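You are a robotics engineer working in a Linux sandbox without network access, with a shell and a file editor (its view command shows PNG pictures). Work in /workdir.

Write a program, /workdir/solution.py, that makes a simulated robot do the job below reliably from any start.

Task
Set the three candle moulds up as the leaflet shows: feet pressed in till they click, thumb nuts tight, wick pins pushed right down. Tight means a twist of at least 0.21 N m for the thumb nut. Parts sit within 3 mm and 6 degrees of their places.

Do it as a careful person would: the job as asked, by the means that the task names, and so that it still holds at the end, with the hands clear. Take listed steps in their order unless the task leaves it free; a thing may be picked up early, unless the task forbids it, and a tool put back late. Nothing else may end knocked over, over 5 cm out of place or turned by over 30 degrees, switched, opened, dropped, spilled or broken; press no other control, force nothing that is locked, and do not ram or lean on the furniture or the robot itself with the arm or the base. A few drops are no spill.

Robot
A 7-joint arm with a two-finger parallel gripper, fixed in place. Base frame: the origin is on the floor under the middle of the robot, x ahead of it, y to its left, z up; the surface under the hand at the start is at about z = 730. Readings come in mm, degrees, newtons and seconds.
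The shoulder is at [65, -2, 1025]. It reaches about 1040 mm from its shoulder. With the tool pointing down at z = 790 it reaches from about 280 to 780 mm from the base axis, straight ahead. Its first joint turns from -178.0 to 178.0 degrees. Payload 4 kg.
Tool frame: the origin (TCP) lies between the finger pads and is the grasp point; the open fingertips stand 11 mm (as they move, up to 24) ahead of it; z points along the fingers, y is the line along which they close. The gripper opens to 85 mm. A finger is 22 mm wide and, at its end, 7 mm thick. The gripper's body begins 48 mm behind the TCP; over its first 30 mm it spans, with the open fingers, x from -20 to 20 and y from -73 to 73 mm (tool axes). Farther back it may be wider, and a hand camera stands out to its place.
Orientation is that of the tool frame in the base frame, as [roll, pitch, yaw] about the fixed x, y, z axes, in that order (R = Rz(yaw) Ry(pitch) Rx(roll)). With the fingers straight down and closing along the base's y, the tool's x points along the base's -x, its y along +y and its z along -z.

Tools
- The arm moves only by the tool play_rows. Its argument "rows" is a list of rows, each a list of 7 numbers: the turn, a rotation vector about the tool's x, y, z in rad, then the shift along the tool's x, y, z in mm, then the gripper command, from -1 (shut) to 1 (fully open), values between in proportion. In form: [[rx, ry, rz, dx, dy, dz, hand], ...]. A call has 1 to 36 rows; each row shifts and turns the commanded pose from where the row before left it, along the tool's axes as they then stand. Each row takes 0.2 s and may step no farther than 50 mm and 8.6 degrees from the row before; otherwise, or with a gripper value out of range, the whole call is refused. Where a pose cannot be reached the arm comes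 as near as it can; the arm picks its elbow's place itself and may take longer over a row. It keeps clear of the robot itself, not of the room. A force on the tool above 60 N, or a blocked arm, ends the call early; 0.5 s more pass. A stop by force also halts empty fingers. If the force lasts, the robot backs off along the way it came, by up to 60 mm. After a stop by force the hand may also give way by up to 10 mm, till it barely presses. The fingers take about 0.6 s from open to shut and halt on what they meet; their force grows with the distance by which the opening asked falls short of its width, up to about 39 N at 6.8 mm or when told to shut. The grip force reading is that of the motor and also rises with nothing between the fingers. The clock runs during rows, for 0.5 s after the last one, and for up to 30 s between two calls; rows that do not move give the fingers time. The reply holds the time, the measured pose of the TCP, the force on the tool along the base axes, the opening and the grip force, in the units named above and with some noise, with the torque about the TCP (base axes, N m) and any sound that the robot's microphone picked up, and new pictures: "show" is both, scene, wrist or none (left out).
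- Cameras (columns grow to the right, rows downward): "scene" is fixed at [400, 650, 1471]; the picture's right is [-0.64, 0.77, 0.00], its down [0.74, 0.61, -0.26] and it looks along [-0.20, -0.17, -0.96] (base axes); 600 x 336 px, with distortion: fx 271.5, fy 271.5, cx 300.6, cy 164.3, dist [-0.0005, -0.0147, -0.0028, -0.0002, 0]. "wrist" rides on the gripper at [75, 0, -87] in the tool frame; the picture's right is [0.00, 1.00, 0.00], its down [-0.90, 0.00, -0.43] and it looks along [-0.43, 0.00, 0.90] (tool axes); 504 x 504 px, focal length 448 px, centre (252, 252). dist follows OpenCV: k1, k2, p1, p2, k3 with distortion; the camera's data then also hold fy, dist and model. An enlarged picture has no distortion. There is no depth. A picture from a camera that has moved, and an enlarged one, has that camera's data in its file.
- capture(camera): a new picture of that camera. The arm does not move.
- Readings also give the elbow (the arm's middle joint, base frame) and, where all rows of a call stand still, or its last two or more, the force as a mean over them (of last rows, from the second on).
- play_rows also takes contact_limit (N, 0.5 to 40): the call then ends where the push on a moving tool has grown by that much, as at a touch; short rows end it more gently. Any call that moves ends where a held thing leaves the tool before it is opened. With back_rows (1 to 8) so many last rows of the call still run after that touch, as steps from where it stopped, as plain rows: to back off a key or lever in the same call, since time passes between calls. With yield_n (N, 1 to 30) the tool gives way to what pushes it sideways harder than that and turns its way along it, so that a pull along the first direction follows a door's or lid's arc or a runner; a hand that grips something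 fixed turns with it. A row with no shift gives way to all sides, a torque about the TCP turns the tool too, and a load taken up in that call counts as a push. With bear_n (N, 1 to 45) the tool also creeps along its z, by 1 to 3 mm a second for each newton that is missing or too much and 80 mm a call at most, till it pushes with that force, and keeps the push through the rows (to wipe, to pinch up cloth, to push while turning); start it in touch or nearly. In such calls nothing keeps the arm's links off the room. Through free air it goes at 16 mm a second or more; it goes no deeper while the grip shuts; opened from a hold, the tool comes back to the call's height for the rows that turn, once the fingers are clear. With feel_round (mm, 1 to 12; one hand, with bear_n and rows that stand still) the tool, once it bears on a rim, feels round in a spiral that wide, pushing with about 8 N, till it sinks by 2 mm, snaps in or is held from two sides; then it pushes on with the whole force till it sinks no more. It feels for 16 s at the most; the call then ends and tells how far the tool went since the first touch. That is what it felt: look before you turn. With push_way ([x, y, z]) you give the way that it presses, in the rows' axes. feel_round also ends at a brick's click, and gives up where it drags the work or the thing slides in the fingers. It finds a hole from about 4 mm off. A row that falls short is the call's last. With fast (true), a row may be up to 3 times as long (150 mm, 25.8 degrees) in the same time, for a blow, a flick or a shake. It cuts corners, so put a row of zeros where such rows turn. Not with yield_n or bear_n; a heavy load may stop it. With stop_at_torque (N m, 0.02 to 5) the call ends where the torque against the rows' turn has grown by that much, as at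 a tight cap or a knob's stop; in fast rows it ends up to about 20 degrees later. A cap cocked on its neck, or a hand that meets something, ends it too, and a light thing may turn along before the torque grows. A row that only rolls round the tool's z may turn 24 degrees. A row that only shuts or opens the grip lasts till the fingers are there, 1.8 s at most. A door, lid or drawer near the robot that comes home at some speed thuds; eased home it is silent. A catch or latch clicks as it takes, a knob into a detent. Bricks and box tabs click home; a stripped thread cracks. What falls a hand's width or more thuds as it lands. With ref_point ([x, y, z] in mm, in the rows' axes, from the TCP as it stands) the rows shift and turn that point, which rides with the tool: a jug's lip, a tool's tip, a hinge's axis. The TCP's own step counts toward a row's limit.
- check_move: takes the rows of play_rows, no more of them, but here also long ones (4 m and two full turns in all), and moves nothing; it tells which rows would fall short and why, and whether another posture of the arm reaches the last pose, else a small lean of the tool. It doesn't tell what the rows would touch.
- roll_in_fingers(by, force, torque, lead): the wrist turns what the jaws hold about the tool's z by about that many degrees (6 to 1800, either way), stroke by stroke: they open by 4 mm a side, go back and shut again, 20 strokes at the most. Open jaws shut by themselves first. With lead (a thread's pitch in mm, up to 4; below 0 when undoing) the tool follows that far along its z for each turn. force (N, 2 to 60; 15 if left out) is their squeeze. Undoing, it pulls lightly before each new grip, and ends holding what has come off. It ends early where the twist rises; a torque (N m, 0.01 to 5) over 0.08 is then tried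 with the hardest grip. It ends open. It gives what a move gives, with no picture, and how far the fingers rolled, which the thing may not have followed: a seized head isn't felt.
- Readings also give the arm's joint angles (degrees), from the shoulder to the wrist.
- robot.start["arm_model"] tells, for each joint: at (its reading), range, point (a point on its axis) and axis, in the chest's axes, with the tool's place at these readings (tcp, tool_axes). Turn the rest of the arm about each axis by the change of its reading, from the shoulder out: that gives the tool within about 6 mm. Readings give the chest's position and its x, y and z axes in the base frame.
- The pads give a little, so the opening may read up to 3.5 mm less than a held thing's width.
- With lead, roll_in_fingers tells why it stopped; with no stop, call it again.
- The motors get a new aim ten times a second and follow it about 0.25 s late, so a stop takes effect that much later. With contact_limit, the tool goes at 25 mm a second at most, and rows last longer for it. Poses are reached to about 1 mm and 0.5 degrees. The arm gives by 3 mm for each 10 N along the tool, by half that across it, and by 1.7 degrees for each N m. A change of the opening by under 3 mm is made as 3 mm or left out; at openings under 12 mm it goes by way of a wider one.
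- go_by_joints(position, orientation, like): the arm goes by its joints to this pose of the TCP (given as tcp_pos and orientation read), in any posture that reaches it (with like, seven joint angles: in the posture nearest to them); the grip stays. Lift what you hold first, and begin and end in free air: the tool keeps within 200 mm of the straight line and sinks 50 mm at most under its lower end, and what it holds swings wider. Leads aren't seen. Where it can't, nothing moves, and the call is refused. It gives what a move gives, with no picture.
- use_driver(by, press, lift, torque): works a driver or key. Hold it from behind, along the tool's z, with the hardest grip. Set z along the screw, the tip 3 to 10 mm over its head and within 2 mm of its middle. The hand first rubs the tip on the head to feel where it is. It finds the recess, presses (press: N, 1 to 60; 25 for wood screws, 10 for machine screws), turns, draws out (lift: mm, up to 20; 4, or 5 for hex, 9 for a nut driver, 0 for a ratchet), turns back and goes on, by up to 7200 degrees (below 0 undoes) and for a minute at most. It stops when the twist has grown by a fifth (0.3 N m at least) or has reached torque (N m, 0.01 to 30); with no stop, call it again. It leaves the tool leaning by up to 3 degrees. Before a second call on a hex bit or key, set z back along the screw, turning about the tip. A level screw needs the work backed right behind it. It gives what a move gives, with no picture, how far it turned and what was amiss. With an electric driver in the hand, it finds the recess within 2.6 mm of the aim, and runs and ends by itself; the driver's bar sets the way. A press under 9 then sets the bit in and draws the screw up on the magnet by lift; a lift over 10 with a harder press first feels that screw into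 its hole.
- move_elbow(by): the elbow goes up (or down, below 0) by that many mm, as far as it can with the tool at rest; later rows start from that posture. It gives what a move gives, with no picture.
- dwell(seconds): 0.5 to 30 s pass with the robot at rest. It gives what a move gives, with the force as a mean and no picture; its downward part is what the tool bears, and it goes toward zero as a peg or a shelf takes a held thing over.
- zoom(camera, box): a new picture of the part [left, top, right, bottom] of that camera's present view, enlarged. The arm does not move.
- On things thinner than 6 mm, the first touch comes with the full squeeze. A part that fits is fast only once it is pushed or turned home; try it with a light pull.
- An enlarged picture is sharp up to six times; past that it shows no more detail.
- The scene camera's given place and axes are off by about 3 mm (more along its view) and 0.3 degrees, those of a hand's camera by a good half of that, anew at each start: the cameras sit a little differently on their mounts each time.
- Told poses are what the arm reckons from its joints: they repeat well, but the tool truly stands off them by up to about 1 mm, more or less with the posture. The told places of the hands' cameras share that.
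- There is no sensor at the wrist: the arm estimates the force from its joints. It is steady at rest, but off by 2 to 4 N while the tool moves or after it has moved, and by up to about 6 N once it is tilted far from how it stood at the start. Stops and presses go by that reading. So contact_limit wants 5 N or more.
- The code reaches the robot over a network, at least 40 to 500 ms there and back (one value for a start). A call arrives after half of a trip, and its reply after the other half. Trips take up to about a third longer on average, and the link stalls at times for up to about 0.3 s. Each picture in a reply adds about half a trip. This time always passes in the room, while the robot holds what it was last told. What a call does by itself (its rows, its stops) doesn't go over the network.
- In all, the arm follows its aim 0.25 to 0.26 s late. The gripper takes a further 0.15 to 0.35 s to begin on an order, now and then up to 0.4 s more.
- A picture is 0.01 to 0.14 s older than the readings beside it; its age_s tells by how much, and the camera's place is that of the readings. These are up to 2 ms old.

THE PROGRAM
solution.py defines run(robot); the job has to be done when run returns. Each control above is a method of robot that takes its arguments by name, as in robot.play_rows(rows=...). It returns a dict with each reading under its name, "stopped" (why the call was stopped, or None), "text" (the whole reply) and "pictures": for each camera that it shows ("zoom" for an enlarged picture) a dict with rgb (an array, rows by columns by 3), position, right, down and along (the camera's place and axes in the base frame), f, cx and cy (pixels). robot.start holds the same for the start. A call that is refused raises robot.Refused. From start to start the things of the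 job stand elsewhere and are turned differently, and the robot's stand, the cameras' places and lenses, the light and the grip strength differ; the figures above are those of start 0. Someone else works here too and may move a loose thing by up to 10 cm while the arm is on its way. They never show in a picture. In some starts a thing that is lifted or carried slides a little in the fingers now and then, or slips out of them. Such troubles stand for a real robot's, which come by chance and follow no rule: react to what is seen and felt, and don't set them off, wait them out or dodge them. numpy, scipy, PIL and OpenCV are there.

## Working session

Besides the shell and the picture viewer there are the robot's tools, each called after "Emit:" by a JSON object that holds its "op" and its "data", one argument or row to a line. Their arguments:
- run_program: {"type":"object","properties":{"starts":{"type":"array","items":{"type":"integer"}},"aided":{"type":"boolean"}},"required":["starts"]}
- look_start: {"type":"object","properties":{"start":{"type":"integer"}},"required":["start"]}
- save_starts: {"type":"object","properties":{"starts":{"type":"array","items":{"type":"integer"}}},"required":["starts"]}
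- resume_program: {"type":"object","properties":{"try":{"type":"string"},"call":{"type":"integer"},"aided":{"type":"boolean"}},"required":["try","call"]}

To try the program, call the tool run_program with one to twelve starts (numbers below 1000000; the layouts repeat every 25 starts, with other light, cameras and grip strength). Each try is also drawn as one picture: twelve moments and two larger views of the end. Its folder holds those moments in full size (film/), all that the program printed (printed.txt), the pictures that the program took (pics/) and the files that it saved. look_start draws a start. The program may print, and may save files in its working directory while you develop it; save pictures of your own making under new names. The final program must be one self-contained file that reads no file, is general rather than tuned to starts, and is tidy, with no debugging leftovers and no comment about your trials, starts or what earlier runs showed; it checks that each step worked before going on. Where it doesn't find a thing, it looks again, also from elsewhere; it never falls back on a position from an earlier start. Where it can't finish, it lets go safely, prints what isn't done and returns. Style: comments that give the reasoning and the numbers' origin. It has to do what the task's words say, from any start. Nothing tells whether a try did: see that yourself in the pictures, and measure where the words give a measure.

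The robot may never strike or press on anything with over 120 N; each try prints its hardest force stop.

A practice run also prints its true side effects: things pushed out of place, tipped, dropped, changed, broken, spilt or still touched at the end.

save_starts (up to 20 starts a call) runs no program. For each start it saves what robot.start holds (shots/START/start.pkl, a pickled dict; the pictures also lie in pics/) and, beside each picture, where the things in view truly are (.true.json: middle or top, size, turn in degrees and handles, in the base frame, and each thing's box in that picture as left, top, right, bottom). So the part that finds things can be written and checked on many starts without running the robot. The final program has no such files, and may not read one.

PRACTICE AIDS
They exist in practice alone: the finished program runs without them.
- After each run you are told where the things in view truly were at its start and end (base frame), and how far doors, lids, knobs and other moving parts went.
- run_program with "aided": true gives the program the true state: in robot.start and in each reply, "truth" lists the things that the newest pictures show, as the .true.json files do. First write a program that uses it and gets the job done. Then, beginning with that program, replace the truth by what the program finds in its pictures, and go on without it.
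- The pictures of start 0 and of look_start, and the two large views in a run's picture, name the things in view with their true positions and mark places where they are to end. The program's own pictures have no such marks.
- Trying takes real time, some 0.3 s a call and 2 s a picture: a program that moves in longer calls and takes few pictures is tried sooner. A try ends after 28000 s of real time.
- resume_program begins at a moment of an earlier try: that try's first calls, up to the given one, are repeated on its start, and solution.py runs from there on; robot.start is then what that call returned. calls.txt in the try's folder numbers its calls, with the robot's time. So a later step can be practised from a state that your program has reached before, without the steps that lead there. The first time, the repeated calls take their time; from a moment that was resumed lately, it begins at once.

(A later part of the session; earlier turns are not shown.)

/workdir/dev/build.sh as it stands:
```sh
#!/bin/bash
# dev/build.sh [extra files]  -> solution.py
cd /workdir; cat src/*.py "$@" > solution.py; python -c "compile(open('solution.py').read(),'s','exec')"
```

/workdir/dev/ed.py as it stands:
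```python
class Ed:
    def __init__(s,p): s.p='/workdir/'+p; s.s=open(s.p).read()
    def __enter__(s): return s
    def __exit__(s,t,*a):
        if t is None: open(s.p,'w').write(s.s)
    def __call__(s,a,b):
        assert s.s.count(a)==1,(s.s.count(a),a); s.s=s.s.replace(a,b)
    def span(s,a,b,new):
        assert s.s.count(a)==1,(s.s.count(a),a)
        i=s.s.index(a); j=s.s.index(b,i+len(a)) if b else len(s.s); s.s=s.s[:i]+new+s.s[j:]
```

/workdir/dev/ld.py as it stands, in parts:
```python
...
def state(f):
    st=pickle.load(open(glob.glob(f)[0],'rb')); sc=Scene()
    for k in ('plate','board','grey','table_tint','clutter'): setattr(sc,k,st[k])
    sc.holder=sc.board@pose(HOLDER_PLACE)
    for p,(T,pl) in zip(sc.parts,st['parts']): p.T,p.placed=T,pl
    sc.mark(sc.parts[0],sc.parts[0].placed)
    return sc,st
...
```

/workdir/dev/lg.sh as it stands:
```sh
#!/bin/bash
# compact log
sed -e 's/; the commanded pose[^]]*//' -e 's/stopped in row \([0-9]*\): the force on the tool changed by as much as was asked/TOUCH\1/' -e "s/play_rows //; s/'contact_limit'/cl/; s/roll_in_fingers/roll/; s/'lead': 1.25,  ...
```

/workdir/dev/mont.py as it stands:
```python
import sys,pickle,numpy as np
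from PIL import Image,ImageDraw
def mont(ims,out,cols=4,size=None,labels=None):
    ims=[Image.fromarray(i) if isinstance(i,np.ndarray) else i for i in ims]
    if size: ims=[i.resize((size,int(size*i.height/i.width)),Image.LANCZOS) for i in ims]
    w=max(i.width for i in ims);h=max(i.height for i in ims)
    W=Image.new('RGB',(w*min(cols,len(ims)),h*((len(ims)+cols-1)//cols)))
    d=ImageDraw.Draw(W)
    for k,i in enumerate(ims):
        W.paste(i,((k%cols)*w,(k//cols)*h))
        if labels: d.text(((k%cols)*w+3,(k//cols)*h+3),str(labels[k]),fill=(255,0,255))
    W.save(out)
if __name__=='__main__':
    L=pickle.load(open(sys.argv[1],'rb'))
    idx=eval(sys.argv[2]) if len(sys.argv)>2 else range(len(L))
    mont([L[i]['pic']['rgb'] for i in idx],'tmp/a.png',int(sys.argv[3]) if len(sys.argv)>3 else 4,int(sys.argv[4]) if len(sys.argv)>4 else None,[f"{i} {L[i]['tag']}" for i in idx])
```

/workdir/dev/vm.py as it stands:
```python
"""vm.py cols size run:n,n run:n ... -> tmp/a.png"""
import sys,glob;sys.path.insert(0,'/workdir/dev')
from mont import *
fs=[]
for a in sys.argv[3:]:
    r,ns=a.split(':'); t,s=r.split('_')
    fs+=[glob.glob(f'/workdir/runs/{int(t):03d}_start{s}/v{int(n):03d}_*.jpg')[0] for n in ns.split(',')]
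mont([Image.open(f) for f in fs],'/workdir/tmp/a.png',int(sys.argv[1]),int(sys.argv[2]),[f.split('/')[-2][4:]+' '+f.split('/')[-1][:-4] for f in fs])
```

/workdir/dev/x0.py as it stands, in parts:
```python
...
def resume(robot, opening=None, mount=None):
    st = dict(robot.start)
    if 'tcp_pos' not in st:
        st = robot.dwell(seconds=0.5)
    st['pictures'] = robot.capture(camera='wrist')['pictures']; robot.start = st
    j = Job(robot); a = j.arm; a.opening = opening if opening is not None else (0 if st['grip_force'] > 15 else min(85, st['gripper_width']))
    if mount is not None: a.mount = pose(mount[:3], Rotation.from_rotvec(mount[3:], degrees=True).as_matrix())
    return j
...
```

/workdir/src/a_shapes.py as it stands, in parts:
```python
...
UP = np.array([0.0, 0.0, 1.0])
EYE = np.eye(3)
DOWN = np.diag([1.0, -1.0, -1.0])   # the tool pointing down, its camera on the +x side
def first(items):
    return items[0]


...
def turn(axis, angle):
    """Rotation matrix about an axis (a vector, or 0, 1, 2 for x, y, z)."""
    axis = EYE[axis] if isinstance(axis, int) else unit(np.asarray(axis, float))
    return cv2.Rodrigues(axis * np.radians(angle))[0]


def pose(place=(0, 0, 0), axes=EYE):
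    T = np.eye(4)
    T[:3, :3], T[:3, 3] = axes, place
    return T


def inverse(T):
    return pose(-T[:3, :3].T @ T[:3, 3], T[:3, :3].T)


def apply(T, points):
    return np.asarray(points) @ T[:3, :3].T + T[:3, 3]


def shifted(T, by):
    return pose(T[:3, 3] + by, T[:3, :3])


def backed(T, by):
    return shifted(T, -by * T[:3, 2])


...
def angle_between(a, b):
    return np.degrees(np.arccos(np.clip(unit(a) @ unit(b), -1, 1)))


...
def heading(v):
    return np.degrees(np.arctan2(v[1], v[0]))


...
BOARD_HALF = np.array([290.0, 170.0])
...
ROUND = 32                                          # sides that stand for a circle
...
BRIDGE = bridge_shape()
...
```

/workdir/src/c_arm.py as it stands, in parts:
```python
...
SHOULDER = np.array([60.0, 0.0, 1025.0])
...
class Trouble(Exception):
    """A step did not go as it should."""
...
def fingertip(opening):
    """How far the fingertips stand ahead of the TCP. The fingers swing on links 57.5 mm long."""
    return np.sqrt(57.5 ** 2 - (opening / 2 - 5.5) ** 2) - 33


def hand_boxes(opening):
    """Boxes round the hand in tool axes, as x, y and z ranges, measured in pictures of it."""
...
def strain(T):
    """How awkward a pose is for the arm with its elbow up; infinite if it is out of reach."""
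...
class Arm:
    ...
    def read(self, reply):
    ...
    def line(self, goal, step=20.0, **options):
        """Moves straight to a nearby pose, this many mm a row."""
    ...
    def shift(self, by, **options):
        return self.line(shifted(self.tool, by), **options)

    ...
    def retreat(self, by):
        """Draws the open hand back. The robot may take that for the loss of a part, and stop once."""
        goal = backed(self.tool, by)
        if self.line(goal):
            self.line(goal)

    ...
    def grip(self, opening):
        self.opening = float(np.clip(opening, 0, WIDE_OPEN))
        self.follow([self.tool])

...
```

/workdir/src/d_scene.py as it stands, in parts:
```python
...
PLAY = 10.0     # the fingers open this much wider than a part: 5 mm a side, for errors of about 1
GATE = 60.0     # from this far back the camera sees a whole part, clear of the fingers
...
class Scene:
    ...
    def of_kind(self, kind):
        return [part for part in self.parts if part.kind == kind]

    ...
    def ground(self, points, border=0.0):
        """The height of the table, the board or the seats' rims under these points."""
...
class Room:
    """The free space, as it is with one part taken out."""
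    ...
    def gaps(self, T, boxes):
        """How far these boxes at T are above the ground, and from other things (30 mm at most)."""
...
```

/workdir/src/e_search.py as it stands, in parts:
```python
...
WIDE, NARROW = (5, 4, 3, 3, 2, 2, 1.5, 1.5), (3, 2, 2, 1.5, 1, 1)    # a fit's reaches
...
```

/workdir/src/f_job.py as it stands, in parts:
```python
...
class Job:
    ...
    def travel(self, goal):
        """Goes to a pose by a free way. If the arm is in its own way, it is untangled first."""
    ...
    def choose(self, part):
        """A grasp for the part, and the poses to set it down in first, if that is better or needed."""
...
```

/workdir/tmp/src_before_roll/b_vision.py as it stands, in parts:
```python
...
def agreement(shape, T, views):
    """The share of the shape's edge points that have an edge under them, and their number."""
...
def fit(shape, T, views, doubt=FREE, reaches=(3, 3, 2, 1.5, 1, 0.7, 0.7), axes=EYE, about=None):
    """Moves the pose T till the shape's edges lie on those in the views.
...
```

View /workdir/tmp/a.png

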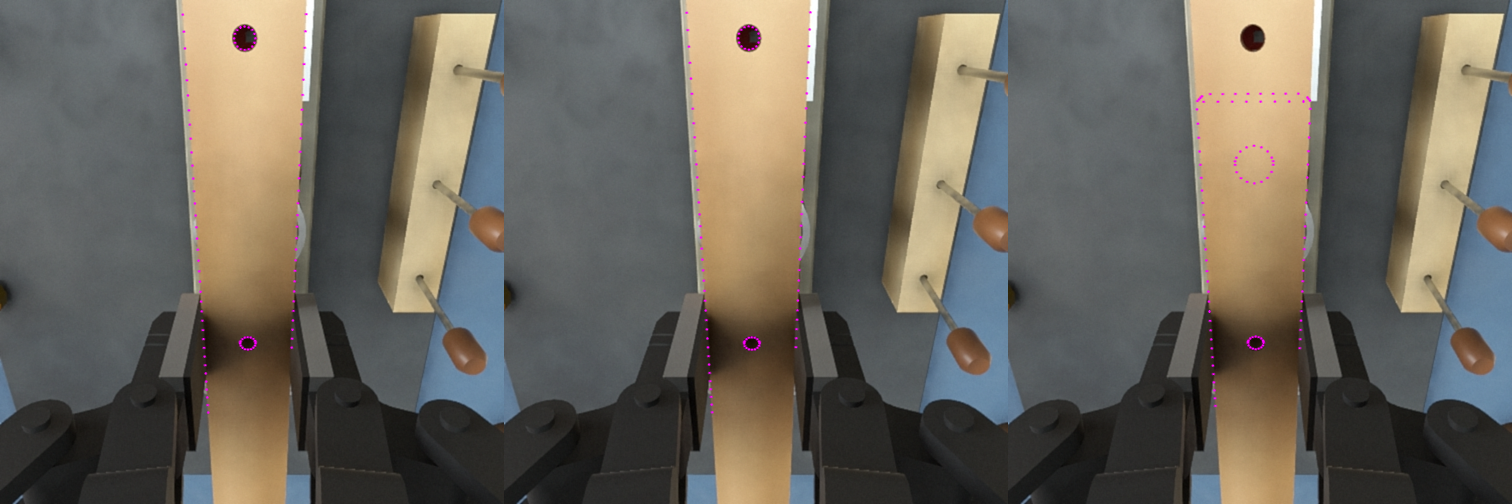

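```bash
cd /workdir && cat > tmp/e3.py <<'E'
import sys; sys.path.insert(0,'dev')
from ed import Ed
with Ed('src/e_search.py') as r:
    r('''    """The bridge's long edges fit anywhere along it. This finds where its holes and ends do too."""
    return max((T @ pose([x, 0, 0]) for x in np.arange(-105, 106, 1.5)),
               key=lambda A: agreement(BRIDGE, A, views)[0])''',
'''    """The bridge's long edges fit anywhere along it. This finds where its holes and ends do too.

    One near view shows no end and can't tell one hole from the next, 75 mm on.
    """
    most = 105 if len(views) > 1 else 36
    return max((T @ pose([x, 0, 0]) for x in np.arange(-most, most + 1, 1.5)),
               key=lambda A: agreement(BRIDGE, A, views)[0])''')
    r('''    near = fit(shape, T, views, (2, 2, 1, 3, 3, 5), NARROW)
''','''    def head_room(T):
        head = apply(T, [part.hold])
        return head[0, 2] - scene.ground(head)[0] - part.width / 2

    near = fit(shape, T, views, (2, 2, 1, 3, 3, 5), NARROW)
''')
    r('''    share, T = max([(merit(A), A) for A in level], key=first, default=(-1, None))
''','''    if part.kind == "pin":      # so thin that its height is unsure; but a lying one's head is down
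        level += [fit(shape, shifted(A, -head_room(A) * UP), views, (8, 8, 0.01, 3, 3, 15), NARROW,
                      about=part.hold) for _, A in (near, far) if abs(head_room(A)) < 4.5]
    share, T = max([(merit(A), A) for A in level], key=first, default=(-1, None))
''')
with Ed('src/c_arm.py') as r:
    r('''class PlateMoved(Trouble):''','''class Cornered(Trouble):
    """A part lies too close to other things to be gripped."""


class PlateMoved(Trouble):''')
with Ed('src/d_scene.py') as r:
    r('''    def route(self, start''','''    def way_out(self, part):
        """A pose for the shut fingertips on a part's top, and a way to draw it into the open."""
        scene, things, plan = self.scene, cKDTree(self.points), cKDTree(self.points[:, :2])
        cloud, hold = apply(part.T, part.shape.cloud), apply(part.T, part.hold)
        top = np.r_[hold[:2], cloud[np.linalg.norm((cloud - hold)[:, :2], axis=1) < 15, 2].max()]
        axis = part.T[:3, 2]

        def touching(way):
            return ((things.query(cloud + way, distance_upper_bound=3)[0] < 3)
                    | (cloud[:, 2] < scene.ground(cloud + way) - 2)).sum()

        def merit(way):
            return (min(plan.query((top + way)[:2])[0], 100) - np.linalg.norm(way) / 20
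                    - max(np.linalg.norm((top + way - SHOULDER)[:2]) - 560, 0) / 4)

        ways, rolls = [], part.sides == ROUND and abs(axis[2]) < 0.5
        for angle in (-15, 0, 15, 165, 180, 195) if rolls else range(0, 360, 15):
            for length in range(10, 220, 10):
                way = turn(2, heading(axis if abs(axis[2]) < 0.5 else part.T[:3, 0]) + angle)[:, 0]
                way = way * length
                ends = np.array([top, top + way])
                if (touching(way) > touching(0) + 3 or np.ptp(scene.ground(ends, -10)) > 1
                        or apply(inverse(scene.board), ends)[1, 1] < 30 - BOARD_HALF[1]):
                    break
                ways.append(way)
        leans = [EYE] + [turn(turn(2, angle)[:, 0], lean)
                         for lean in (12, 24) for angle in range(0, 360, 45)]
        hands = [backed(pose(top, lean @ turn(2, twist) @ scene.plate[:3, :3] @ DOWN), fingertip(0))
                 for lean in leans for twist in range(0, 360, 15)]
        hands = sorted(((self.cost(T, 0, 0), T) for T in hands), key=first)[:20]
        for way in sorted(ways, key=merit, reverse=True):
            for cost, T in hands:
                if cost < np.inf and merit(way) > merit(0 * way) + 5 and all(
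                        self.cost(shifted(T, share * way), 0, 0) < np.inf
                        for share in np.linspace(1, 0, 10, endpoint=False)):
                    return T, way
        raise Trouble(f"the {part.name} can't be drawn out")

    def route(self, start''')
with Ed('src/f_job.py') as r:
    r('raise Trouble(f"there is no room to take the {part.name}")','raise Cornered(f"there is no room to take the {part.name}")')
    r('''    # Fitting parts ---''','''    def draw_out(self, part):
        """Draws a part into the open, with the fingertips pressed on its top by about 5 N."""
        arm = self.arm
        goal, way = Room(self.scene, part).way_out(part)
        arm.grip(0)
        self.travel(backed(goal, GATE))
        for by in (25, 10):
            arm.line(backed(goal, by))
        if arm.line(backed(goal, -8), step=2, contact_limit=5):
            arm.shift(-3 * UP)
            arm.shift(way, step=10, contact_limit=15)
            part.T = shifted(part.T, (arm.tool - goal)[:3, 3] * [1, 1, 0])
        arm.retreat(GATE)
        arm.grip(part.width + PLAY)

    # Fitting parts ---''')
    r('''        where = None if part.T is None else apply(part.T, part.hold)
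        if self.held:
''','''        if isinstance(trouble, Cornered):
            with suppress(Trouble):
                self.draw_out(part)
        where = None if part.T is None else apply(part.T, part.hold)
        if self.held:
''')
    r('''        for _ in range(4):
            try:
                step()''','''        for _ in range(5):
            try:
                step()''')
E
python tmp/e3.py; cat > tmp/q8.py <<'E'
exec(open('dev/ld.py').read())
class J: pass
for run in sys.argv[1:]:
    sc,st=state(sorted(glob.glob(f'runs/{run}/state_*'))[-1]); j=J(); j.scene=sc
    want={'206':'bridge','208':'tube'}.get(run[-3:],'pin')
    p=[p for p in sc.of_kind(want) if not p.placed and (want=='bridge' or abs(p.T[2,2])<.5)][0]
    if want=='pin': p.T=shifted(p.T,(sc.ground(apply(p.T,[p.hold]))[0]+7.4-apply(p.T,p.hold)[2])*UP)
    for k in range(4):
        t0=time.time(); print(run,p.name,apply(inverse(sc.plate),apply(p.T,p.hold)).round(),end=' ')
        try: g,spots=Job.choose(j,p); print('grasp',g.style,bool(spots),f'{time.time()-t0:.0f}s'); break
        except Cornered: pass
        t1=time.time()
        try: T,way=Room(sc,p).way_out(p)
        except Trouble as e: print(e,f'{time.time()-t1:.0f}s'); break
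        print('way',(way@sc.plate[:3,:3]).round(),'lean',angle_between(T[:3,2],-UP).round(),'twist',round(heading(T[:3,0]@sc.plate[:3,:3])),f'{t1-t0:.0f}+{time.time()-t1:.0f}s'); p.T=shifted(p.T,way)
E
python tmp/q8.py 047_start210 047_start216 047_start221 047_start237 047_start206 047_start208; cat tmp/d3a.txt | tail -n +6
```

```text
047_start210 wick pin [-100.   83.    8.] the wick pin can't be drawn out 1s
047_start216 wick pin [41. 61.  8.] way [168.  25.   0.] lean 12.0 twist 104 12+3s
047_start216 wick pin [210.  86.   8.] grasp (0, np.float64(-37.5), 2, 9, 0) False 4s
047_start221 wick pin [-101.  158.   -2.] the wick pin can't be drawn out 1s
047_start237 wick pin [-149.  106.    8.] way [-15. -26.   0.] lean 12.0 twist 134 5+5s
047_start237 wick pin [-164.   80.    8.] the wick pin can't be drawn out 5s
047_start206 bridge [ -0. -68.   8.] way [-30. -52.   0.] lean 12.0 twist 90 8+2s
047_start206 bridge [ -31. -120.    8.] grasp (0, np.float64(0.0), 0, 0, 0) False 0s
047_start208 square tube [-137.   71.   24.] way [-60.   5.   0.] lean 12.0 twist -134 11+1s
047_start208 square tube [-197.   76.   24.] grasp (0, np.float64(105.0), 0, 0, 0) True 5s
start205 rof0.88 wip0.82(0.79) wip0.79(0.76) wip0.76 thn0.81 thn0.79 sif0.89 sqf0.78 brb0.95 rot0.80 sit0.81 sqt0.65(0.60) 53s 15254 15254
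start206 rof0.84 wip0.83(0.78) wip0.78(0.75) wip0.75 thn0.80 thn0.77 sif0.85 sqf0.86 brb0.96 rot0.86 sit0.83 sqt0.73 12s 15308 15308
start208 rof0.89 wip0.78(0.76) wip0.76(0.75) wip0.75 thn0.73 thn0.78 sif0.79 sqf0.81 brb0.88 rot0.77 sit0.84 sqt0.81 12s 14975 14975
start210 rof0.86 wip0.73(0.72) wip0.72(0.56) wip0.56(0.41) thn0.69(0.67) thn0.71(0.43) sif0.83 sqf0.80 brb0.83 rot0.68 sit0.71 sqt0.76 31s 15198 15198
start211 rof0.88 wip0.82(0.79) wip0.79(0.76) wip0.76 thn0.83 thn0.82 sif0.86 sqf0.89 brb0.97 rot0.84 sit0.85 sqt0.83 11s 15550 15550
start216 rof0.88 wip0.78(0.76) wip0.76(0.69) wip0.69 thn0.78 thn0.79 sif0.87 sqf0.84 brb0.97 rot0.81 sit0.80 sqt0.94 12s 14640 14640
start221 rof0.84 wip0.81(0.76) wip0.76(0.74) wip0.74 thn0.79 thn0.79 sif0.91 sqf0.75 brb0.94 rot0.84 sit0.84(0.32) sqt0.79 32s 15003 15003
start227 rof0.89 wip0.81(0.79) wip0.79(0.76) wip0.76 thn0.76 thn0.78 sif0.87 sqf0.85 brb0.97 rot0.81 sit0.83 sqt0.91(0.41) 25s 15030 15030
start237 rof0.87 wip0.82(0.78) wip0.78(0.77) wip0.77 thn0.80 thn0.78 sif0.87 sqf0.83 brb0.91 rot0.81 sit0.79(0.30) sqt0.85 15s 15283 15283
```

```bash
cd /workdir && cat > tmp/e4.py <<'E'
import sys; sys.path.insert(0,'dev')
from ed import Ed
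with Ed('src/d_scene.py') as r:
    r('''        options = []
        for T, grasp in itertools.product([part.T @ end for end in part.ends], part.grasps):
''','''        options, poses = [], [part.T @ end for end in part.ends]
        if part.sides == ROUND and abs(part.T[2, 2]) < 0.5:     # rolled so that the pads are level
            poses = [T @ pose(axes=turn(2, heading(T[2]) + roll))
                     for T in poses for roll in (0, -7.5, 7.5)]
        for T, grasp in itertools.product(poses, part.grasps):
''')
E
python tmp/e4.py; python tmp/q8.py 047_start210 047_start221 047_start237; cat > tmp/q9.py <<'E'
exec(open('dev/ld.py').read())
for run in sys.argv[1:]:
    sc,st=state(sorted(glob.glob(f'runs/{run}/state_*'))[-1])
    p=[p for p in sc.of_kind('pin') if not p.placed and abs(p.T[2,2])<.5][0]
    p.T=shifted(p.T,(sc.ground(apply(p.T,[p.hold]))[0]+7.4-apply(p.T,p.hold)[2])*UP)
    room=Room(sc,p); h=apply(p.T,p.hold); top=h+7.4*UP
    print(run,h.round(),np.hypot(*(h-SHOULDER)[:2]),heading(p.T[:3,2]),heading(h-SHOULDER))
    for lean in (0,12,24,36):
        res=[]
        for a in range(0,360,45):
            for tw in range(0,360,15):
                T=backed(pose(top, turn(turn(2,a)[:,0],lean) @ turn(2, tw) @ sc.plate[:3, :3] @ DOWN), fingertip(0))
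                if strain(T)<np.inf: res.append((min(min(room.gaps(backed(T,b),hand_boxes(10))) for b in (0,20,40,60)),room.cost(T,0,0),a,tw))
        print(lean,len(res),np.round(sorted(res)[-2:],1).tolist())
    c=apply(inverse(sc.board),sc.clutter); hb=apply(inverse(sc.board),h); m=abs(c[:,0]-hb[0])<30
    print(hb.round(),[(z,c[m&(abs(c[:,2]-z)<4),1].min(initial=999).round()) for z in (12,30,60,90,120,180,240)])
E
python tmp/q9.py 047_start210 047_start221
```

```text
047_start210 wick pin [-100.   83.    8.] the wick pin can't be drawn out 0s
047_start221 wick pin [-101.  158.   -2.] the wick pin can't be drawn out 1s
047_start237 wick pin [-149.  106.    8.] grasp (0, np.float64(90.0), 2, 0, 0) True 7s
047_start210 [633. 468. 746.] 739.6297328007271 75.96134195958295 39.272906921974396
0 0 []
12 61 [[0.0, inf, 315.0, 345.0], [0.6, inf, 0.0, 45.0]]
24 62 [[0.0, inf, 315.0, 270.0], [0.0, inf, 315.0, 345.0]]
36 61 [[0.0, inf, 315.0, 270.0], [0.0, inf, 315.0, 345.0]]
[-100.  113.   16.] [(12, np.float64(250.0)), (30, np.float64(250.0)), (60, np.float64(238.0)), (90, np.float64(250.0)), (120, np.float64(268.0)), (180, np.float64(310.0)), (240, np.float64(352.0))]
047_start221 [659. 470. 737.] 761.6269112272083 -95.50659012699758 38.12538428631275
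0 0 []
12 62 [[12.2, 3.1, 270.0, 90.0], [12.2, 4.8, 270.0, 270.0]]
24 62 [[8.9, 3.6, 270.0, 105.0], [9.5, 5.1, 0.0, 270.0]]
36 61 [[0.5, inf, 315.0, 105.0], [2.7, 13.0, 0.0, 255.0]]
[-100.  188.    7.] [(12, np.float64(238.0)), (30, np.float64(232.0)), (60, np.float64(226.0)), (90, np.float64(250.0)), (120, np.float64(268.0)), (180, np.float64(310.0)), (240, np.float64(352.0))]
```

```bash
cd /workdir && cat > tmp/e5.py <<'E'
import sys; sys.path.insert(0,'dev')
from ed import Ed
with Ed('src/d_scene.py') as r:
    r.span('    def way_out(self, part):','    def route(self, start','''    def ways_out(self, part):
        """Straight ways along which a part can slide to more room, the best first."""
        scene, things, from_above = self.scene, cKDTree(self.points), cKDTree(self.points[:, :2])
        cloud, hold = apply(part.T, part.shape.cloud), apply(part.T, part.hold)

        def touching(way):
            return ((things.query(cloud + way, distance_upper_bound=3)[0] < 3)
                    | (cloud[:, 2] < scene.ground(cloud + way) - 2)).sum()

        def merit(way):
            return (min(from_above.query((hold + way)[:2])[0], 100) - np.linalg.norm(way) / 20
                    - max(np.linalg.norm((hold + way - SHOULDER)[:2]) - 560, 0) / 8)

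        angles, ways = np.arange(0, 360, 15) + heading(scene.plate[:3, 0]), []
        if part.sides == ROUND and abs(part.T[2, 2]) < 0.5:     # sideways it would roll
            angles = np.array([-15, 0, 15, 165, 180, 195]) + heading(part.T[:3, 2])
        for angle in angles:
            for way in np.outer(range(10, 330, 10), turn(2, angle)[:, 0]):
                # It stays on its level, and away from the table's edge in front of the board.
                if (touching(way) > touching(0) + 3
                        or np.ptp(scene.ground(np.array([hold, hold + way]), -10)) > 1
                        or apply(inverse(scene.board), hold + way)[1] < 30 - BOARD_HALF[1]):
                    break
                ways.append(way)
        return sorted((way for way in ways if merit(way) > merit(0 * way) + 5), key=merit)[::-1]

    def plan_drawing(self, part):
        """A pose for the shut fingertips on a part's top, and a way to draw it into the open."""
        cloud, hold = apply(part.T, part.shape.cloud), apply(part.T, part.hold)
        top = np.r_[hold[:2], cloud[np.linalg.norm((cloud - hold)[:, :2], axis=1) < 15, 2].max()]

        def cost(T):
            if (least := strain(T)) == np.inf:
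                return least
            gap = min(min(self.gaps(backed(T, by), hand_boxes(0))) for by in (0, 20, 40, GATE))
            return least + 25 / gap if gap > 2 else np.inf

        leans = [EYE] + [turn(turn(2, angle)[:, 0], lean)
                         for lean in (8, 16, 24) for angle in range(0, 360, 30)]
        hands = [pose(top, lean @ self.scene.plate[:3, :3] @ turn(2, twist) @ DOWN)
                 @ pose([aside, 0, -fingertip(0)])
                 for lean in leans for twist in range(0, 360, 15) for aside in (0, -5, 5)]
        hands = [T for least, T in sorted(((cost(T), T) for T in hands), key=first) if least < np.inf]
        for way, T in itertools.product(self.ways_out(part), hands[:20]):
            if all(cost(shifted(T, share * way)) < np.inf for share in np.linspace(1, 0, 16)):
                return T, way
        raise Trouble(f"the {part.name} can't be drawn out")

''')
with Ed('src/f_job.py') as r:
    r('.way_out(part)','.plan_drawing(part)')
E
python tmp/e5.py; sed -i 's/way_out/plan_drawing/' tmp/q8.py; python tmp/q8.py 047_start210 047_start216 047_start221 047_start206 047_start208;  tail -n +15 tmp/d3a.txt
```

```text
047_start210 wick pin [-100.   83.    8.] way [-80.  -2.   0.] lean 16.0 twist 61 16+13s
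047_start210 wick pin [-180.   82.    8.] grasp (0, np.float64(105.0), 2, 6, 0) True 11s
047_start216 wick pin [41. 61.  8.] way [168.  25.   0.] lean 8.0 twist 90 34+35s
047_start216 wick pin [210.  86.   8.] grasp (0, np.float64(-37.5), 2, 6, 0) False 9s
047_start221 wick pin [-101.  158.   -2.] the wick pin can't be drawn out 6s
047_start206 bridge [ -0. -68.   8.] way [-30. -52.   0.] lean 8.0 twist 90 11+25s
047_start206 bridge [ -30. -120.    8.] grasp (0, np.float64(0.0), 0, 0, 0) False 0s
047_start208 square tube [-137.   71.   24.] way [-70.  -0.   0.] lean 8.0 twist -135 14+8s
047_start208 square tube [-207.   71.   24.] grasp (0, np.float64(105.0), 2, 0, 0) True 7s
start213 rof0.86 wip0.77(0.77) wip0.77(0.68) wip0.68(0.58) thn0.80 thn0.83 sif0.83 sqf0.83 brb0.91 rot0.83 sit0.81(0.29) sqt0.80 24s 15587 15587
start218 rof0.85 wip0.76(0.75) wip0.75(0.68) wip0.68(0.63) thn0.76 thn0.81 sif0.86 sqf0.74 brb0.97(0.41) rot0.83 sit0.81 sqt0.83 37s 15915 15915
start222 rof0.82 wip0.78(0.75) wip0.75(0.72) wip0.72 thn0.84 thn0.79 sif0.74 sqf0.77 brb0.97 rot0.74 sit0.74 sqt0.78 15s 14530 14530
start232 rof0.84 wip0.77(0.76) wip0.76(0.72) wip0.72 thn0.79 thn0.77 sif0.83 sqf0.83 brb0.91 rot0.78 sit0.82 sqt0.83 15s 15066 15066
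start242 rof0.82 wip0.76(0.74) wip0.74(0.73) wip0.73 thn0.75 thn0.79 sif0.83 sqf0.73 brb0.97 rot0.63(0.52) sit0.91(0.49) sqt0.78 83s 14971 14971
start249 rof0.81 wip0.77(0.75) wip0.75(0.70) wip0.70 thn0.79 thn0.69 sif0.83 sqf0.85 brb0.92 rot0.76 sit0.82(0.30) sqt0.80 29s 14857 14857
start140 rof0.90 wip0.79(0.72) wip0.72(0.62) wip0.62(0.57) thn0.77(0.68) thn0.69(0.50) sif0.81 sqf0.80 brb0.90 rot0.76 sit0.78 sqt0.77 49s 16017 16017
start150 rof0.88 wip0.81(0.80) wip0.80(0.80) wip0.80 thn0.77 thn0.80 sif0.81 sqf0.84 brb0.92 rot0.88 sit0.85 sqt0.75 19s 15116 15116
```

```bash
cd /workdir && cat dev/resume.py; for s in 210 216 206 208 237; do ls runs/047_start$s/state_* | tail -3 | xargs -n1 basename | tr '\n' ' '; echo; done
```

```text
"""python dev/resume.py runs/NNN_startS/state_CCCC_kind.pkl [extra.py] -> dev build that resumes from that state"""
import sys,base64,zlib,subprocess,glob
b=base64.b64encode(zlib.compress(open(glob.glob(sys.argv[1])[0],'rb').read())).decode()
open('/workdir/tmp/resume_snip.py','w').write(f'''
import base64, zlib
def _resume(j):
    st = pickle.loads(zlib.decompress(base64.b64decode("{b}"))); sc = j.scene; a = j.arm
    for k in ('plate','board','grey','table_tint','clutter'): setattr(sc, k, st[k])
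    sc.holder = sc.board @ pose(HOLDER_PLACE)
    for p, (T, pl), d in zip(sc.parts, st['parts'], st['done']): p.T, p.placed, p.done = T, pl, d
    sc.mark(sc.parts[0], sc.parts[0].placed); j.tight = st['tight']
    a.mount, a.offset, a.opening = st['mount'], st['offset'], st['opening']; a.tool = a.told @ a.offset; a.stopped = None
    a.robot.n = st['n']
Job.take_stock = _resume
''')
subprocess.run(['/workdir/dev/build.sh','dev/hooks.py','tmp/resume_snip.py']+sys.argv[2:])
state_0512_pin.pkl state_0546_pin.pkl state_0580_pin.pkl 
state_0587_pin.pkl state_0621_pin.pkl state_0655_pin.pkl 
state_0250_tube.pkl state_0273_bridge.pkl state_0307_bridge.pkl 
state_0201_tube.pkl state_0224_tube.pkl state_0259_tube.pkl 
state_0586_pin.pkl state_0626_pin.pkl state_0661_pin.pkl 
```

```bash
cd /workdir && python dev/resume.py runs/047_start216/state_0655_pin.pkl && echo ok
```

```text
ok
```

Emit:
{"op": "resume_program", "data": {
  "try": "047_start216",
  "call": 655,
  "aided": true
}}

```text
start 216: the program ran to its end; ended at 3554 s after 1511 calls; force stops 0; side effects: none; picture: runs/048_start216/film.png
truly, at the start (base frame, mm): square mould tube middle [703.0, -34.0, 777.0], turned -42.0 degrees; wick pin middle [654.0, 280.0, 799.0], turned -90.0 degrees; round mould tube middle [444.0, -61.0, 779.0], turned 44.0 degrees; wick pin middle [654.0, 221.0, 799.0], turned -90.0 degrees; six-sided mould tube middle [481.0, 25.0, 779.0], turned -17.0 degrees; wick pin middle [654.0, 159.0, 799.0], turned -90.0 degrees; wick bridge middle [448.0, 220.0, 746.0], turned -90.0 degrees; square mould foot middle [503.0, 448.0, 753.0], turned -110.0 degrees; round mould foot middle [665.0, 457.0, 753.0], turned 64.0 degrees; six-sided mould foot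 middle [374.0, 485.0, 753.0], turned 32.0 degrees; thumb nut middle [389.0, 360.0, 747.0], turned 94.0 degrees; thumb nut middle [342.0, 135.0, 742.0], turned -43.0 degrees; candle mould board middle [520.0, 220.0, 754.0], turned -90.0 degrees; mould base plate middle [550.0, 220.0, 809.0], turned -90.0 degrees
truly, at the end (base frame, mm): square mould tube middle [551.0, 295.0, 808.0], turned -180.0 degrees; wick pin middle [618.0, 229.0, 744.0], turned 4.0 degrees; round mould tube middle [552.0, 220.0, 808.0], turned 86.0 degrees; wick pin middle [552.0, 220.0, 822.0], turned -90.0 degrees; six-sided mould tube middle [551.0, 145.0, 808.0], turned -30.0 degrees; wick pin middle [551.0, 144.0, 822.0], turned -69.0 degrees; wick bridge middle [552.0, 220.0, 855.0], turned -90.0 degrees; square mould foot middle [551.0, 295.0, 765.0], turned -90.0 degrees; round mould foot middle [551.0, 220.0, 765.0], turned 153.0 degrees; six-sided mould foot middle [551.0, 145.0, 765.0], turned 90.0 degrees; thumb nut middle [551.0, 344.0, 870.0], turned 175.0 degrees; thumb nut middle [551.0, 96.0, 870.0], turned -51.0 degrees; mould base plate middle [551.0, 220.0, 809.0], turned -90.0 degrees; candle mould board middle [520.0, 220.0, 754.0], turned -90.0 degrees; candle mould leaflet middle [855.0, 236.0, 863.0], turned -96.0 degrees; candle tin lid middle [787.0, -38.0, 737.0], turned -86.0 degrees
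Trouble: a thumb nut doesn't get tight.
Trouble: a thumb nut doesn't get tight.
Trouble: a thumb nut doesn't get tight.
Trouble: a thumb nut doesn't get tight.
Trouble: a thumb nut doesn't get tight.
Not done. Still left: 1 wick pin to fit, the thumb nuts to tighten.
```

```bash
cd /workdir && python - <<'E'
s=open('dev/resume.py').read()
s=s.replace("    a.mount, a.offset","    for p, (g, f) in zip(sc.parts, st['more']): p.gap, p.fast, p.firm = g, f, 2 * st['tight']\n    a.mount, a.offset")
open('dev/resume.py','w').write(s)
E
python dev/resume.py runs/047_start216/state_0655_pin.pkl && echo ok
```

```text
ok
```

Emit:
{"op": "resume_program", "data": {
  "try": "047_start216",
  "call": 655,
  "aided": true
}}

```text
start 216: the program ran to its end; ended at 2134 s after 233 calls; force stops 0; side effects: none; picture: runs/049_start216/film.png
truly, at the start (base frame, mm): square mould tube middle [703.0, -34.0, 777.0], turned -42.0 degrees; wick pin middle [654.0, 280.0, 799.0], turned -90.0 degrees; round mould tube middle [444.0, -61.0, 779.0], turned 44.0 degrees; wick pin middle [654.0, 221.0, 799.0], turned -90.0 degrees; six-sided mould tube middle [481.0, 25.0, 779.0], turned -17.0 degrees; wick pin middle [654.0, 159.0, 799.0], turned -90.0 degrees; wick bridge middle [448.0, 220.0, 746.0], turned -90.0 degrees; square mould foot middle [503.0, 448.0, 753.0], turned -110.0 degrees; round mould foot middle [665.0, 457.0, 753.0], turned 64.0 degrees; six-sided mould foot middle [374.0, 485.0, 753.0], turned 32.0 degrees; thumb nut middle [389.0, 360.0, 747.0], turned 94.0 degrees; thumb nut middle [342.0, 135.0, 742.0], turned -43.0 degrees; candle mould board middle [520.0, 220.0, 754.0], turned -90.0 degrees; mould base plate middle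 [550.0, 220.0, 809.0], turned -90.0 degrees
truly, at the end (base frame, mm): square mould tube middle [551.0, 295.0, 808.0], turned -180.0 degrees; wick pin middle [620.0, 230.0, 744.0], turned 159.0 degrees; round mould tube middle [551.0, 220.0, 808.0], turned 86.0 degrees; wick pin middle [551.0, 220.0, 822.0], turned -90.0 degrees; six-sided mould tube middle [550.0, 145.0, 808.0], turned -30.0 degrees; wick pin middle [551.0, 144.0, 822.0], turned -69.0 degrees; wick bridge middle [551.0, 219.0, 855.0], turned -90.0 degrees; square mould foot middle [551.0, 295.0, 765.0], turned -90.0 degrees; round mould foot middle [551.0, 220.0, 765.0], turned 153.0 degrees; six-sided mould foot middle [550.0, 145.0, 765.0], turned 90.0 degrees; thumb nut middle [551.0, 344.0, 870.0], turned 175.0 degrees; thumb nut middle [550.0, 96.0, 870.0], turned -49.0 degrees; mould base plate middle [551.0, 220.0, 809.0], turned -90.0 degrees; candle mould board middle [520.0, 220.0, 754.0], turned -90.0 degrees; candle mould leaflet middle [855.0, 236.0, 863.0], turned -96.0 degrees
Trouble: there is no room to take the wick pin.
Trouble: there is no room to take the wick pin.
Trouble: there is no room to take the wick pin.
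Trouble: there is no room to take the wick pin.
Trouble: there is no room to take the wick pin.
Trouble: there is no room to take the wick pin.
Trouble: there is no room to take the wick pin.
Trouble: there is no room to take the wick pin.
Trouble: there is no room to take the wick pin.
Trouble: there is no room to take the wick pin.
Not done. Still left: 1 wick pin to fit.
```

```bash
cd /workdir && dev/lg.sh 049_start216 170 | head -50
```

```text
 655 0 == thumb nut [551.1 345.1 862.5] y52.7 t0.0 real 0s
 655 0 == wick pin [624.9 288.7 738.6] y-7.1 t85.3 real 0s
 655 0 !! TROUBLE Cornered(there is no room to take the wick pin) choose:1617 < take:1626 < install:1812 < finish:1949 < attend_to:1934
 660 1386 * {cl: 5} [614.1, 176.5, 778.0] F [-1.8, 1.7, -0.5] w 0.0 [TOUCH10]
 670 1408 find wick pin 2 [(0.47, [523, 117, 807], 173), (0.43, [614, -147, 786], 165), (0.43, [614, -147, 786], 165), (0.43, [555, 110, 939], 0)] 6s [v1, v2]
 686 1438 find wick pin 8 [(0.51, [530, 167, 817], 0), (0.5, [616, 642, 791], 180), (0.44, [799, 400, 737], 89), (0.43, [616, 646, 791], 0)] 16s 
 690 1461 find wick pin 2 [(0.38, [580, 175, 803], 25), (0.36, [562, 153, 905], 46), (0.34, [582, 229, 798], 42), (0.33, [557, 138, 920], 18)] 6s [v3, v4]
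 694 1474 find wick pin 2 [(0.44, [618, 664, 756], 112), (0.44, [618, 664, 756], 112), (0.43, [618, 664, 756], 112), (0.33, [619, 652, 739], 92)] 7s [v5, v6]
 698 1487 find wick pin 2 [(0.45, [787, 314, 751], 105), (0.45, [787, 314, 751], 105), (0.41, [785, 303, 755], 110), (0.41, [785, 303, 755], 110)] 6s [v7, v8]
 702 1498 find wick pin 2 [(0.44, [618, 664, 754], 109), (0.44, [618, 664, 754], 109), (0.42, [618, 664, 754], 109), (0.41, [620, 642, 737], 90)] 7s [v9, v10]
 706 1512 find wick pin 2 [(0.41, [785, 305, 759], 116), (0.41, [785, 305, 759], 116), (0.41, [785, 305, 759], 116), (0.41, [785, 305, 759], 116)] 6s [v11, v12]
 710 1522 find wick pin 2 [(0.35, [615, 627, 772], 46), (0.33, [615, 624, 773], 46), (0.33, [615, 624, 773], 46), (0.33, [615, 624, 773], 46)] 7s [v13, v14]
 726 1552 find wick pin 8 [(0.76, [613, 231, 743], 87)] 13s 
 726 1552 !! TROUBLE Cornered(there is no room to take the wick pin) choose:1617 < take:1626 < install:1812 < finish:1949 < attend_to:1934
 731 1592 * {cl: 5} [612.7, 178.6, 776.0] F [-1.8, 1.0, -0.1] w 0.0 [TOUCH8]
 741 1613 find wick pin 2 [(0.52, [560, 118, 923], 0), (0.49, [550, 116, 919], 9), (0.49, [550, 116, 919], 9), (0.47, [560, 118, 923], 0)] 7s [v15, v16]
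 757 1644 find wick pin 8 [(0.74, [621, 229, 743], 87)] 12s 
 757 1644 !! TROUBLE Cornered(there is no room to take the wick pin) choose:1617 < take:1626 < install:1812 < finish:1949 < attend_to:1934
 762 1684 * {cl: 5} [613.7, 174.3, 776.8] F [-2.5, 1.7, 0.2] w 0.0 [TOUCH9]
 772 1704 find wick pin 2 [(0.48, [615, -153, 792], 12), (0.47, [554, 127, 916], 10), (0.44, [557, 114, 922], 1), (0.4, [556, 110, 939], 0)] 6s [v17, v18]
 788 1734 find wick pin 8 [(0.81, [622, 230, 743], 87)] 6s 
 788 1734 !! TROUBLE Cornered(there is no room to take the wick pin) choose:1617 < take:1626 < install:1812 < finish:1949 < attend_to:1934
 793 1775 * {cl: 5} [614.2, 175.0, 776.7] F [-2.8, 0.9, -0.2] w 0.0 [TOUCH9]
 803 1795 find wick pin 2 [(0.5, [549, 114, 923], 7), (0.44, [556, 115, 923], 0), (0.44, [556, 115, 923], 0), (0.44, [556, 115, 923], 0)] 6s [v19, v20]
 819 1825 find wick pin 8 [(0.8, [622, 229, 744], 88)] 13s 
 819 1825 !! TROUBLE Cornered(there is no room to take the wick pin) choose:1617 < take:1626 < install:1812 < finish:1949 < attend_to:1934
 824 1864 * {cl: 5} [615.7, 177.8, 775.8] F [-2.0, 1.4, 0.4] w 0.0 [TOUCH9]
 834 1885 find wick pin 2 [(0.49, [669, -192, 785], 23), (0.49, [669, -192, 785], 23), (0.47, [557, 108, 939], 1), (0.46, [614, -153, 791], 14)] 6s [v21, v22]
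 850 1915 find wick pin 8 [(0.63, [639, 278, 796], 168), (0.49, [616, 616, 787], 172), (0.49, [616, 616, 787], 172), (0.48, [654, 607, 783], 153)] 14s 
 854 1935 find wick pin 2 [(0.39, [619, 655, 788], 176), (0.39, [619, 655, 788], 176), (0.38, [677, 569, 742], 95), (0.36, [662, 568, 791], 180)] 7s [v23, v24]
 858 1949 find wick pin 2 [(0.55, [569, 305, 814], 176), (0.55, [569, 305, 814], 176), (0.55, [569, 305, 814], 176), (0.36, [537, 306, 868], 81)] 6s [v25, v26]
 862 1960 find wick pin 2 [(0.79, [626, 251, 746], 90)] 1s [v27, v28]
 862 1960 == wick pin [608.1 193. 745.9] y162.3 t89.7 real 637s
 862 1960 !! TROUBLE Cornered(there is no room to take the wick pin) choose:1617 < take:1626 < install:1812 < finish:1949 < attend_to:1934
 867 1996 find wick pin 2 [(0.84, [626, 250, 746], 89)] 0s [v29, v30]
 867 1996 !! TROUBLE Cornered(there is no room to take the wick pin) choose:1617 < take:1626 < install:1812 < finish:1949 < attend_to:1934
 872 2032 find wick pin 2 [(0.76, [627, 250, 747], 90)] 0s [v31, v32]
 872 2032 !! TROUBLE Cornered(there is no room to take the wick pin) choose:1617 < take:1626 < install:1812 < finish:1949 < attend_to:1934
 877 2066 find wick pin 2 [(0.8, [626, 250, 746], 89)] 0s [v33, v34]
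 877 2066 !! TROUBLE Cornered(there is no room to take the wick pin) choose:1617 < take:1626 < install:1812 < finish:1949 < attend_to:1934
 882 2099 find wick pin 2 [(0.79, [626, 250, 745], 89)] 0s [v35, v36]
 882 2099 !! TROUBLE Cornered(there is no room to take the wick pin) choose:1617 < take:1626 < install:1812 < finish:1949 < attend_to:1934
 887 2132 find wick pin 2 [(0.79, [626, 250, 746], 90)] 0s [v37, v38]
```

```bash
cd /workdir && awk '($1>=657 && $1<=664) || ($1>=730 && $1<=734)|| ($1>=761 && $1<=765)' runs/049_start216/arm.txt | cut -c1-190; python dev/vm.py 4 400 49_216:1,2,15,27
```

```text
657 play_rows 18 1381.9 [629.5, 177.7, 837.2] [179.8, 16.3, -0.2] [-2.2, 0.8, -1.2] [-0.17, -0.3, 0.07] 0.0 [15.1, 63.4, 0.1, 41.2, -4.1, 91.2, -14.7] None
658 play_rows 2 1382.9 [621.4, 178.6, 804.1] [179.9, 15.7, -0.1] [-2.5, 1.2, 0.2] [-0.12, -0.41, 0.22] 0.0 [15.4, 63.3, 0.0, 47.6, -4.0, 84.4, -14.6] None
659 play_rows 1 1383.6 [616.8, 177.4, 789.8] [179.9, 15.7, -0.1] [-1.8, 2.0, -0.5] [-0.24, -0.26, 0.21] 0.0 [15.4, 63.5, -0.1, 49.9, -4.0, 81.8, -14.4] None
660 play_rows 10 1386.3 [614.1, 176.5, 778.0] [-179.9, 16.0, 0.3] [-1.8, 1.7, -0.5] [-0.13, -0.15, 0.04] 0.0 [15.2, 64.1, -0.2, 50.9, -4.0, 80.5, -13.9] stopped in row 10: the force on the t
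661 play_rows 1 1387.1 [615.3, 176.6, 777.7] [180.0, 15.9, 0.2] [-2.2, 0.3, 3.5] [-0.2, -0.2, 0.06] 0.0 [15.3, 64.2, -0.2, 50.8, -4.0, 80.4, -13.9] None
662 play_rows 21 1395.6 [590.8, -22.3, 775.0] [-179.8, 16.2, 0.3] [-0.9, 1.3, -1.1] [-0.3, -0.06, 0.12] 0.0 [-1.7, 57.9, 1.1, 66.0, -0.3, 72.2, 2.9] None
663 play_rows 3 1396.8 [607.4, -22.3, 832.4] [-179.9, 16.2, 0.3] [-1.9, 2.6, -0.5] [-0.42, -0.22, 0.17] 0.0 [-1.6, 55.9, 1.2, 58.8, -0.3, 81.5, 2.9] None
664 play_rows 1 1398.2 [607.6, -22.4, 832.6] [-179.9, 16.2, 0.3] [-1.8, 2.6, -0.2] [-0.43, -0.22, 0.18] 24.8 [-1.6, 55.9, 1.2, 58.8, -0.3, 81.6, 2.8] None
730 play_rows 1 1590.2 [614.6, 176.9, 786.1] [-172.0, 14.1, 0.9] [-1.6, 1.9, -0.7] [-0.17, -0.16, 0.14] 0.0 [11.9, 60.6, -0.3, 57.4, -10.7, 74.5, -8.2] None
731 play_rows 9 1592.5 [612.7, 178.6, 776.0] [-172.1, 14.1, 0.9] [-1.8, 1.0, -0.1] [-0.13, -0.12, 0.22] 0.0 [12.0, 61.2, -0.3, 58.2, -10.7, 73.1, -8.1] stopped in row 8: the force on the too
732 play_rows 1 1593.2 [613.5, 178.4, 776.0] [-172.0, 13.8, 1.2] [-1.9, 1.3, 3.8] [-0.14, -0.12, 0.2] 0.0 [12.0, 61.2, -0.4, 58.2, -10.6, 73.0, -7.8] None
733 play_rows 19 1601.4 [619.8, -11.7, 772.0] [-172.0, 13.8, 1.1] [-2.5, 1.9, -1.0] [-0.32, -0.27, 0.1] 0.0 [-4.6, 60.6, 0.7, 60.3, -7.4, 73.8, 8.2] None
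734 play_rows 4 1602.9 [634.4, -20.0, 829.7] [-172.0, 13.8, 1.1] [-3.2, 2.9, -0.1] [-0.46, -0.33, -0.02] 0.0 [-5.2, 58.7, 0.8, 53.0, -7.1, 83.1, 7.7] None
761 play_rows 1 1681.2 [614.8, 173.0, 787.6] [-166.0, 7.9, 0.6] [-2.1, 1.5, 0.3] [-0.15, -0.31, 0.09] 0.0 [1.4, 56.8, -16.4, 68.8, -1.8, 60.6, -10.6] None
762 play_rows 10 1683.6 [613.7, 174.3, 776.8] [-166.0, 7.9, 1.1] [-2.5, 1.7, 0.2] [-0.21, -0.32, 0.08] 0.0 [1.6, 57.7, -16.4, 69.1, -1.6, 59.5, -10.1] stopped in row 9: the force on the tool
763 play_rows 1 1684.3 [614.8, 174.1, 776.7] [-165.9, 7.7, 1.1] [-2.4, 1.0, 3.9] [-0.23, -0.26, 0.1] 0.0 [1.5, 57.7, -16.4, 69.1, -1.6, 59.4, -10.0] None
764 play_rows 21 1692.9 [603.5, -24.5, 773.8] [-165.9, 7.9, 1.1] [-2.9, 3.0, -1.8] [-0.45, -0.32, 0.01] 0.0 [-17.5, 56.7, -15.7, 72.0, 0.4, 62.2, 7.5] None
765 play_rows 3 1694.0 [612.3, -39.2, 831.7] [-166.0, 7.8, 1.1] [-3.2, 2.3, -1.8] [-0.4, -0.43, -0.04] 0.0 [-18.4, 53.3, -15.8, 67.0, -0.1, 70.6, 7.8] None
```

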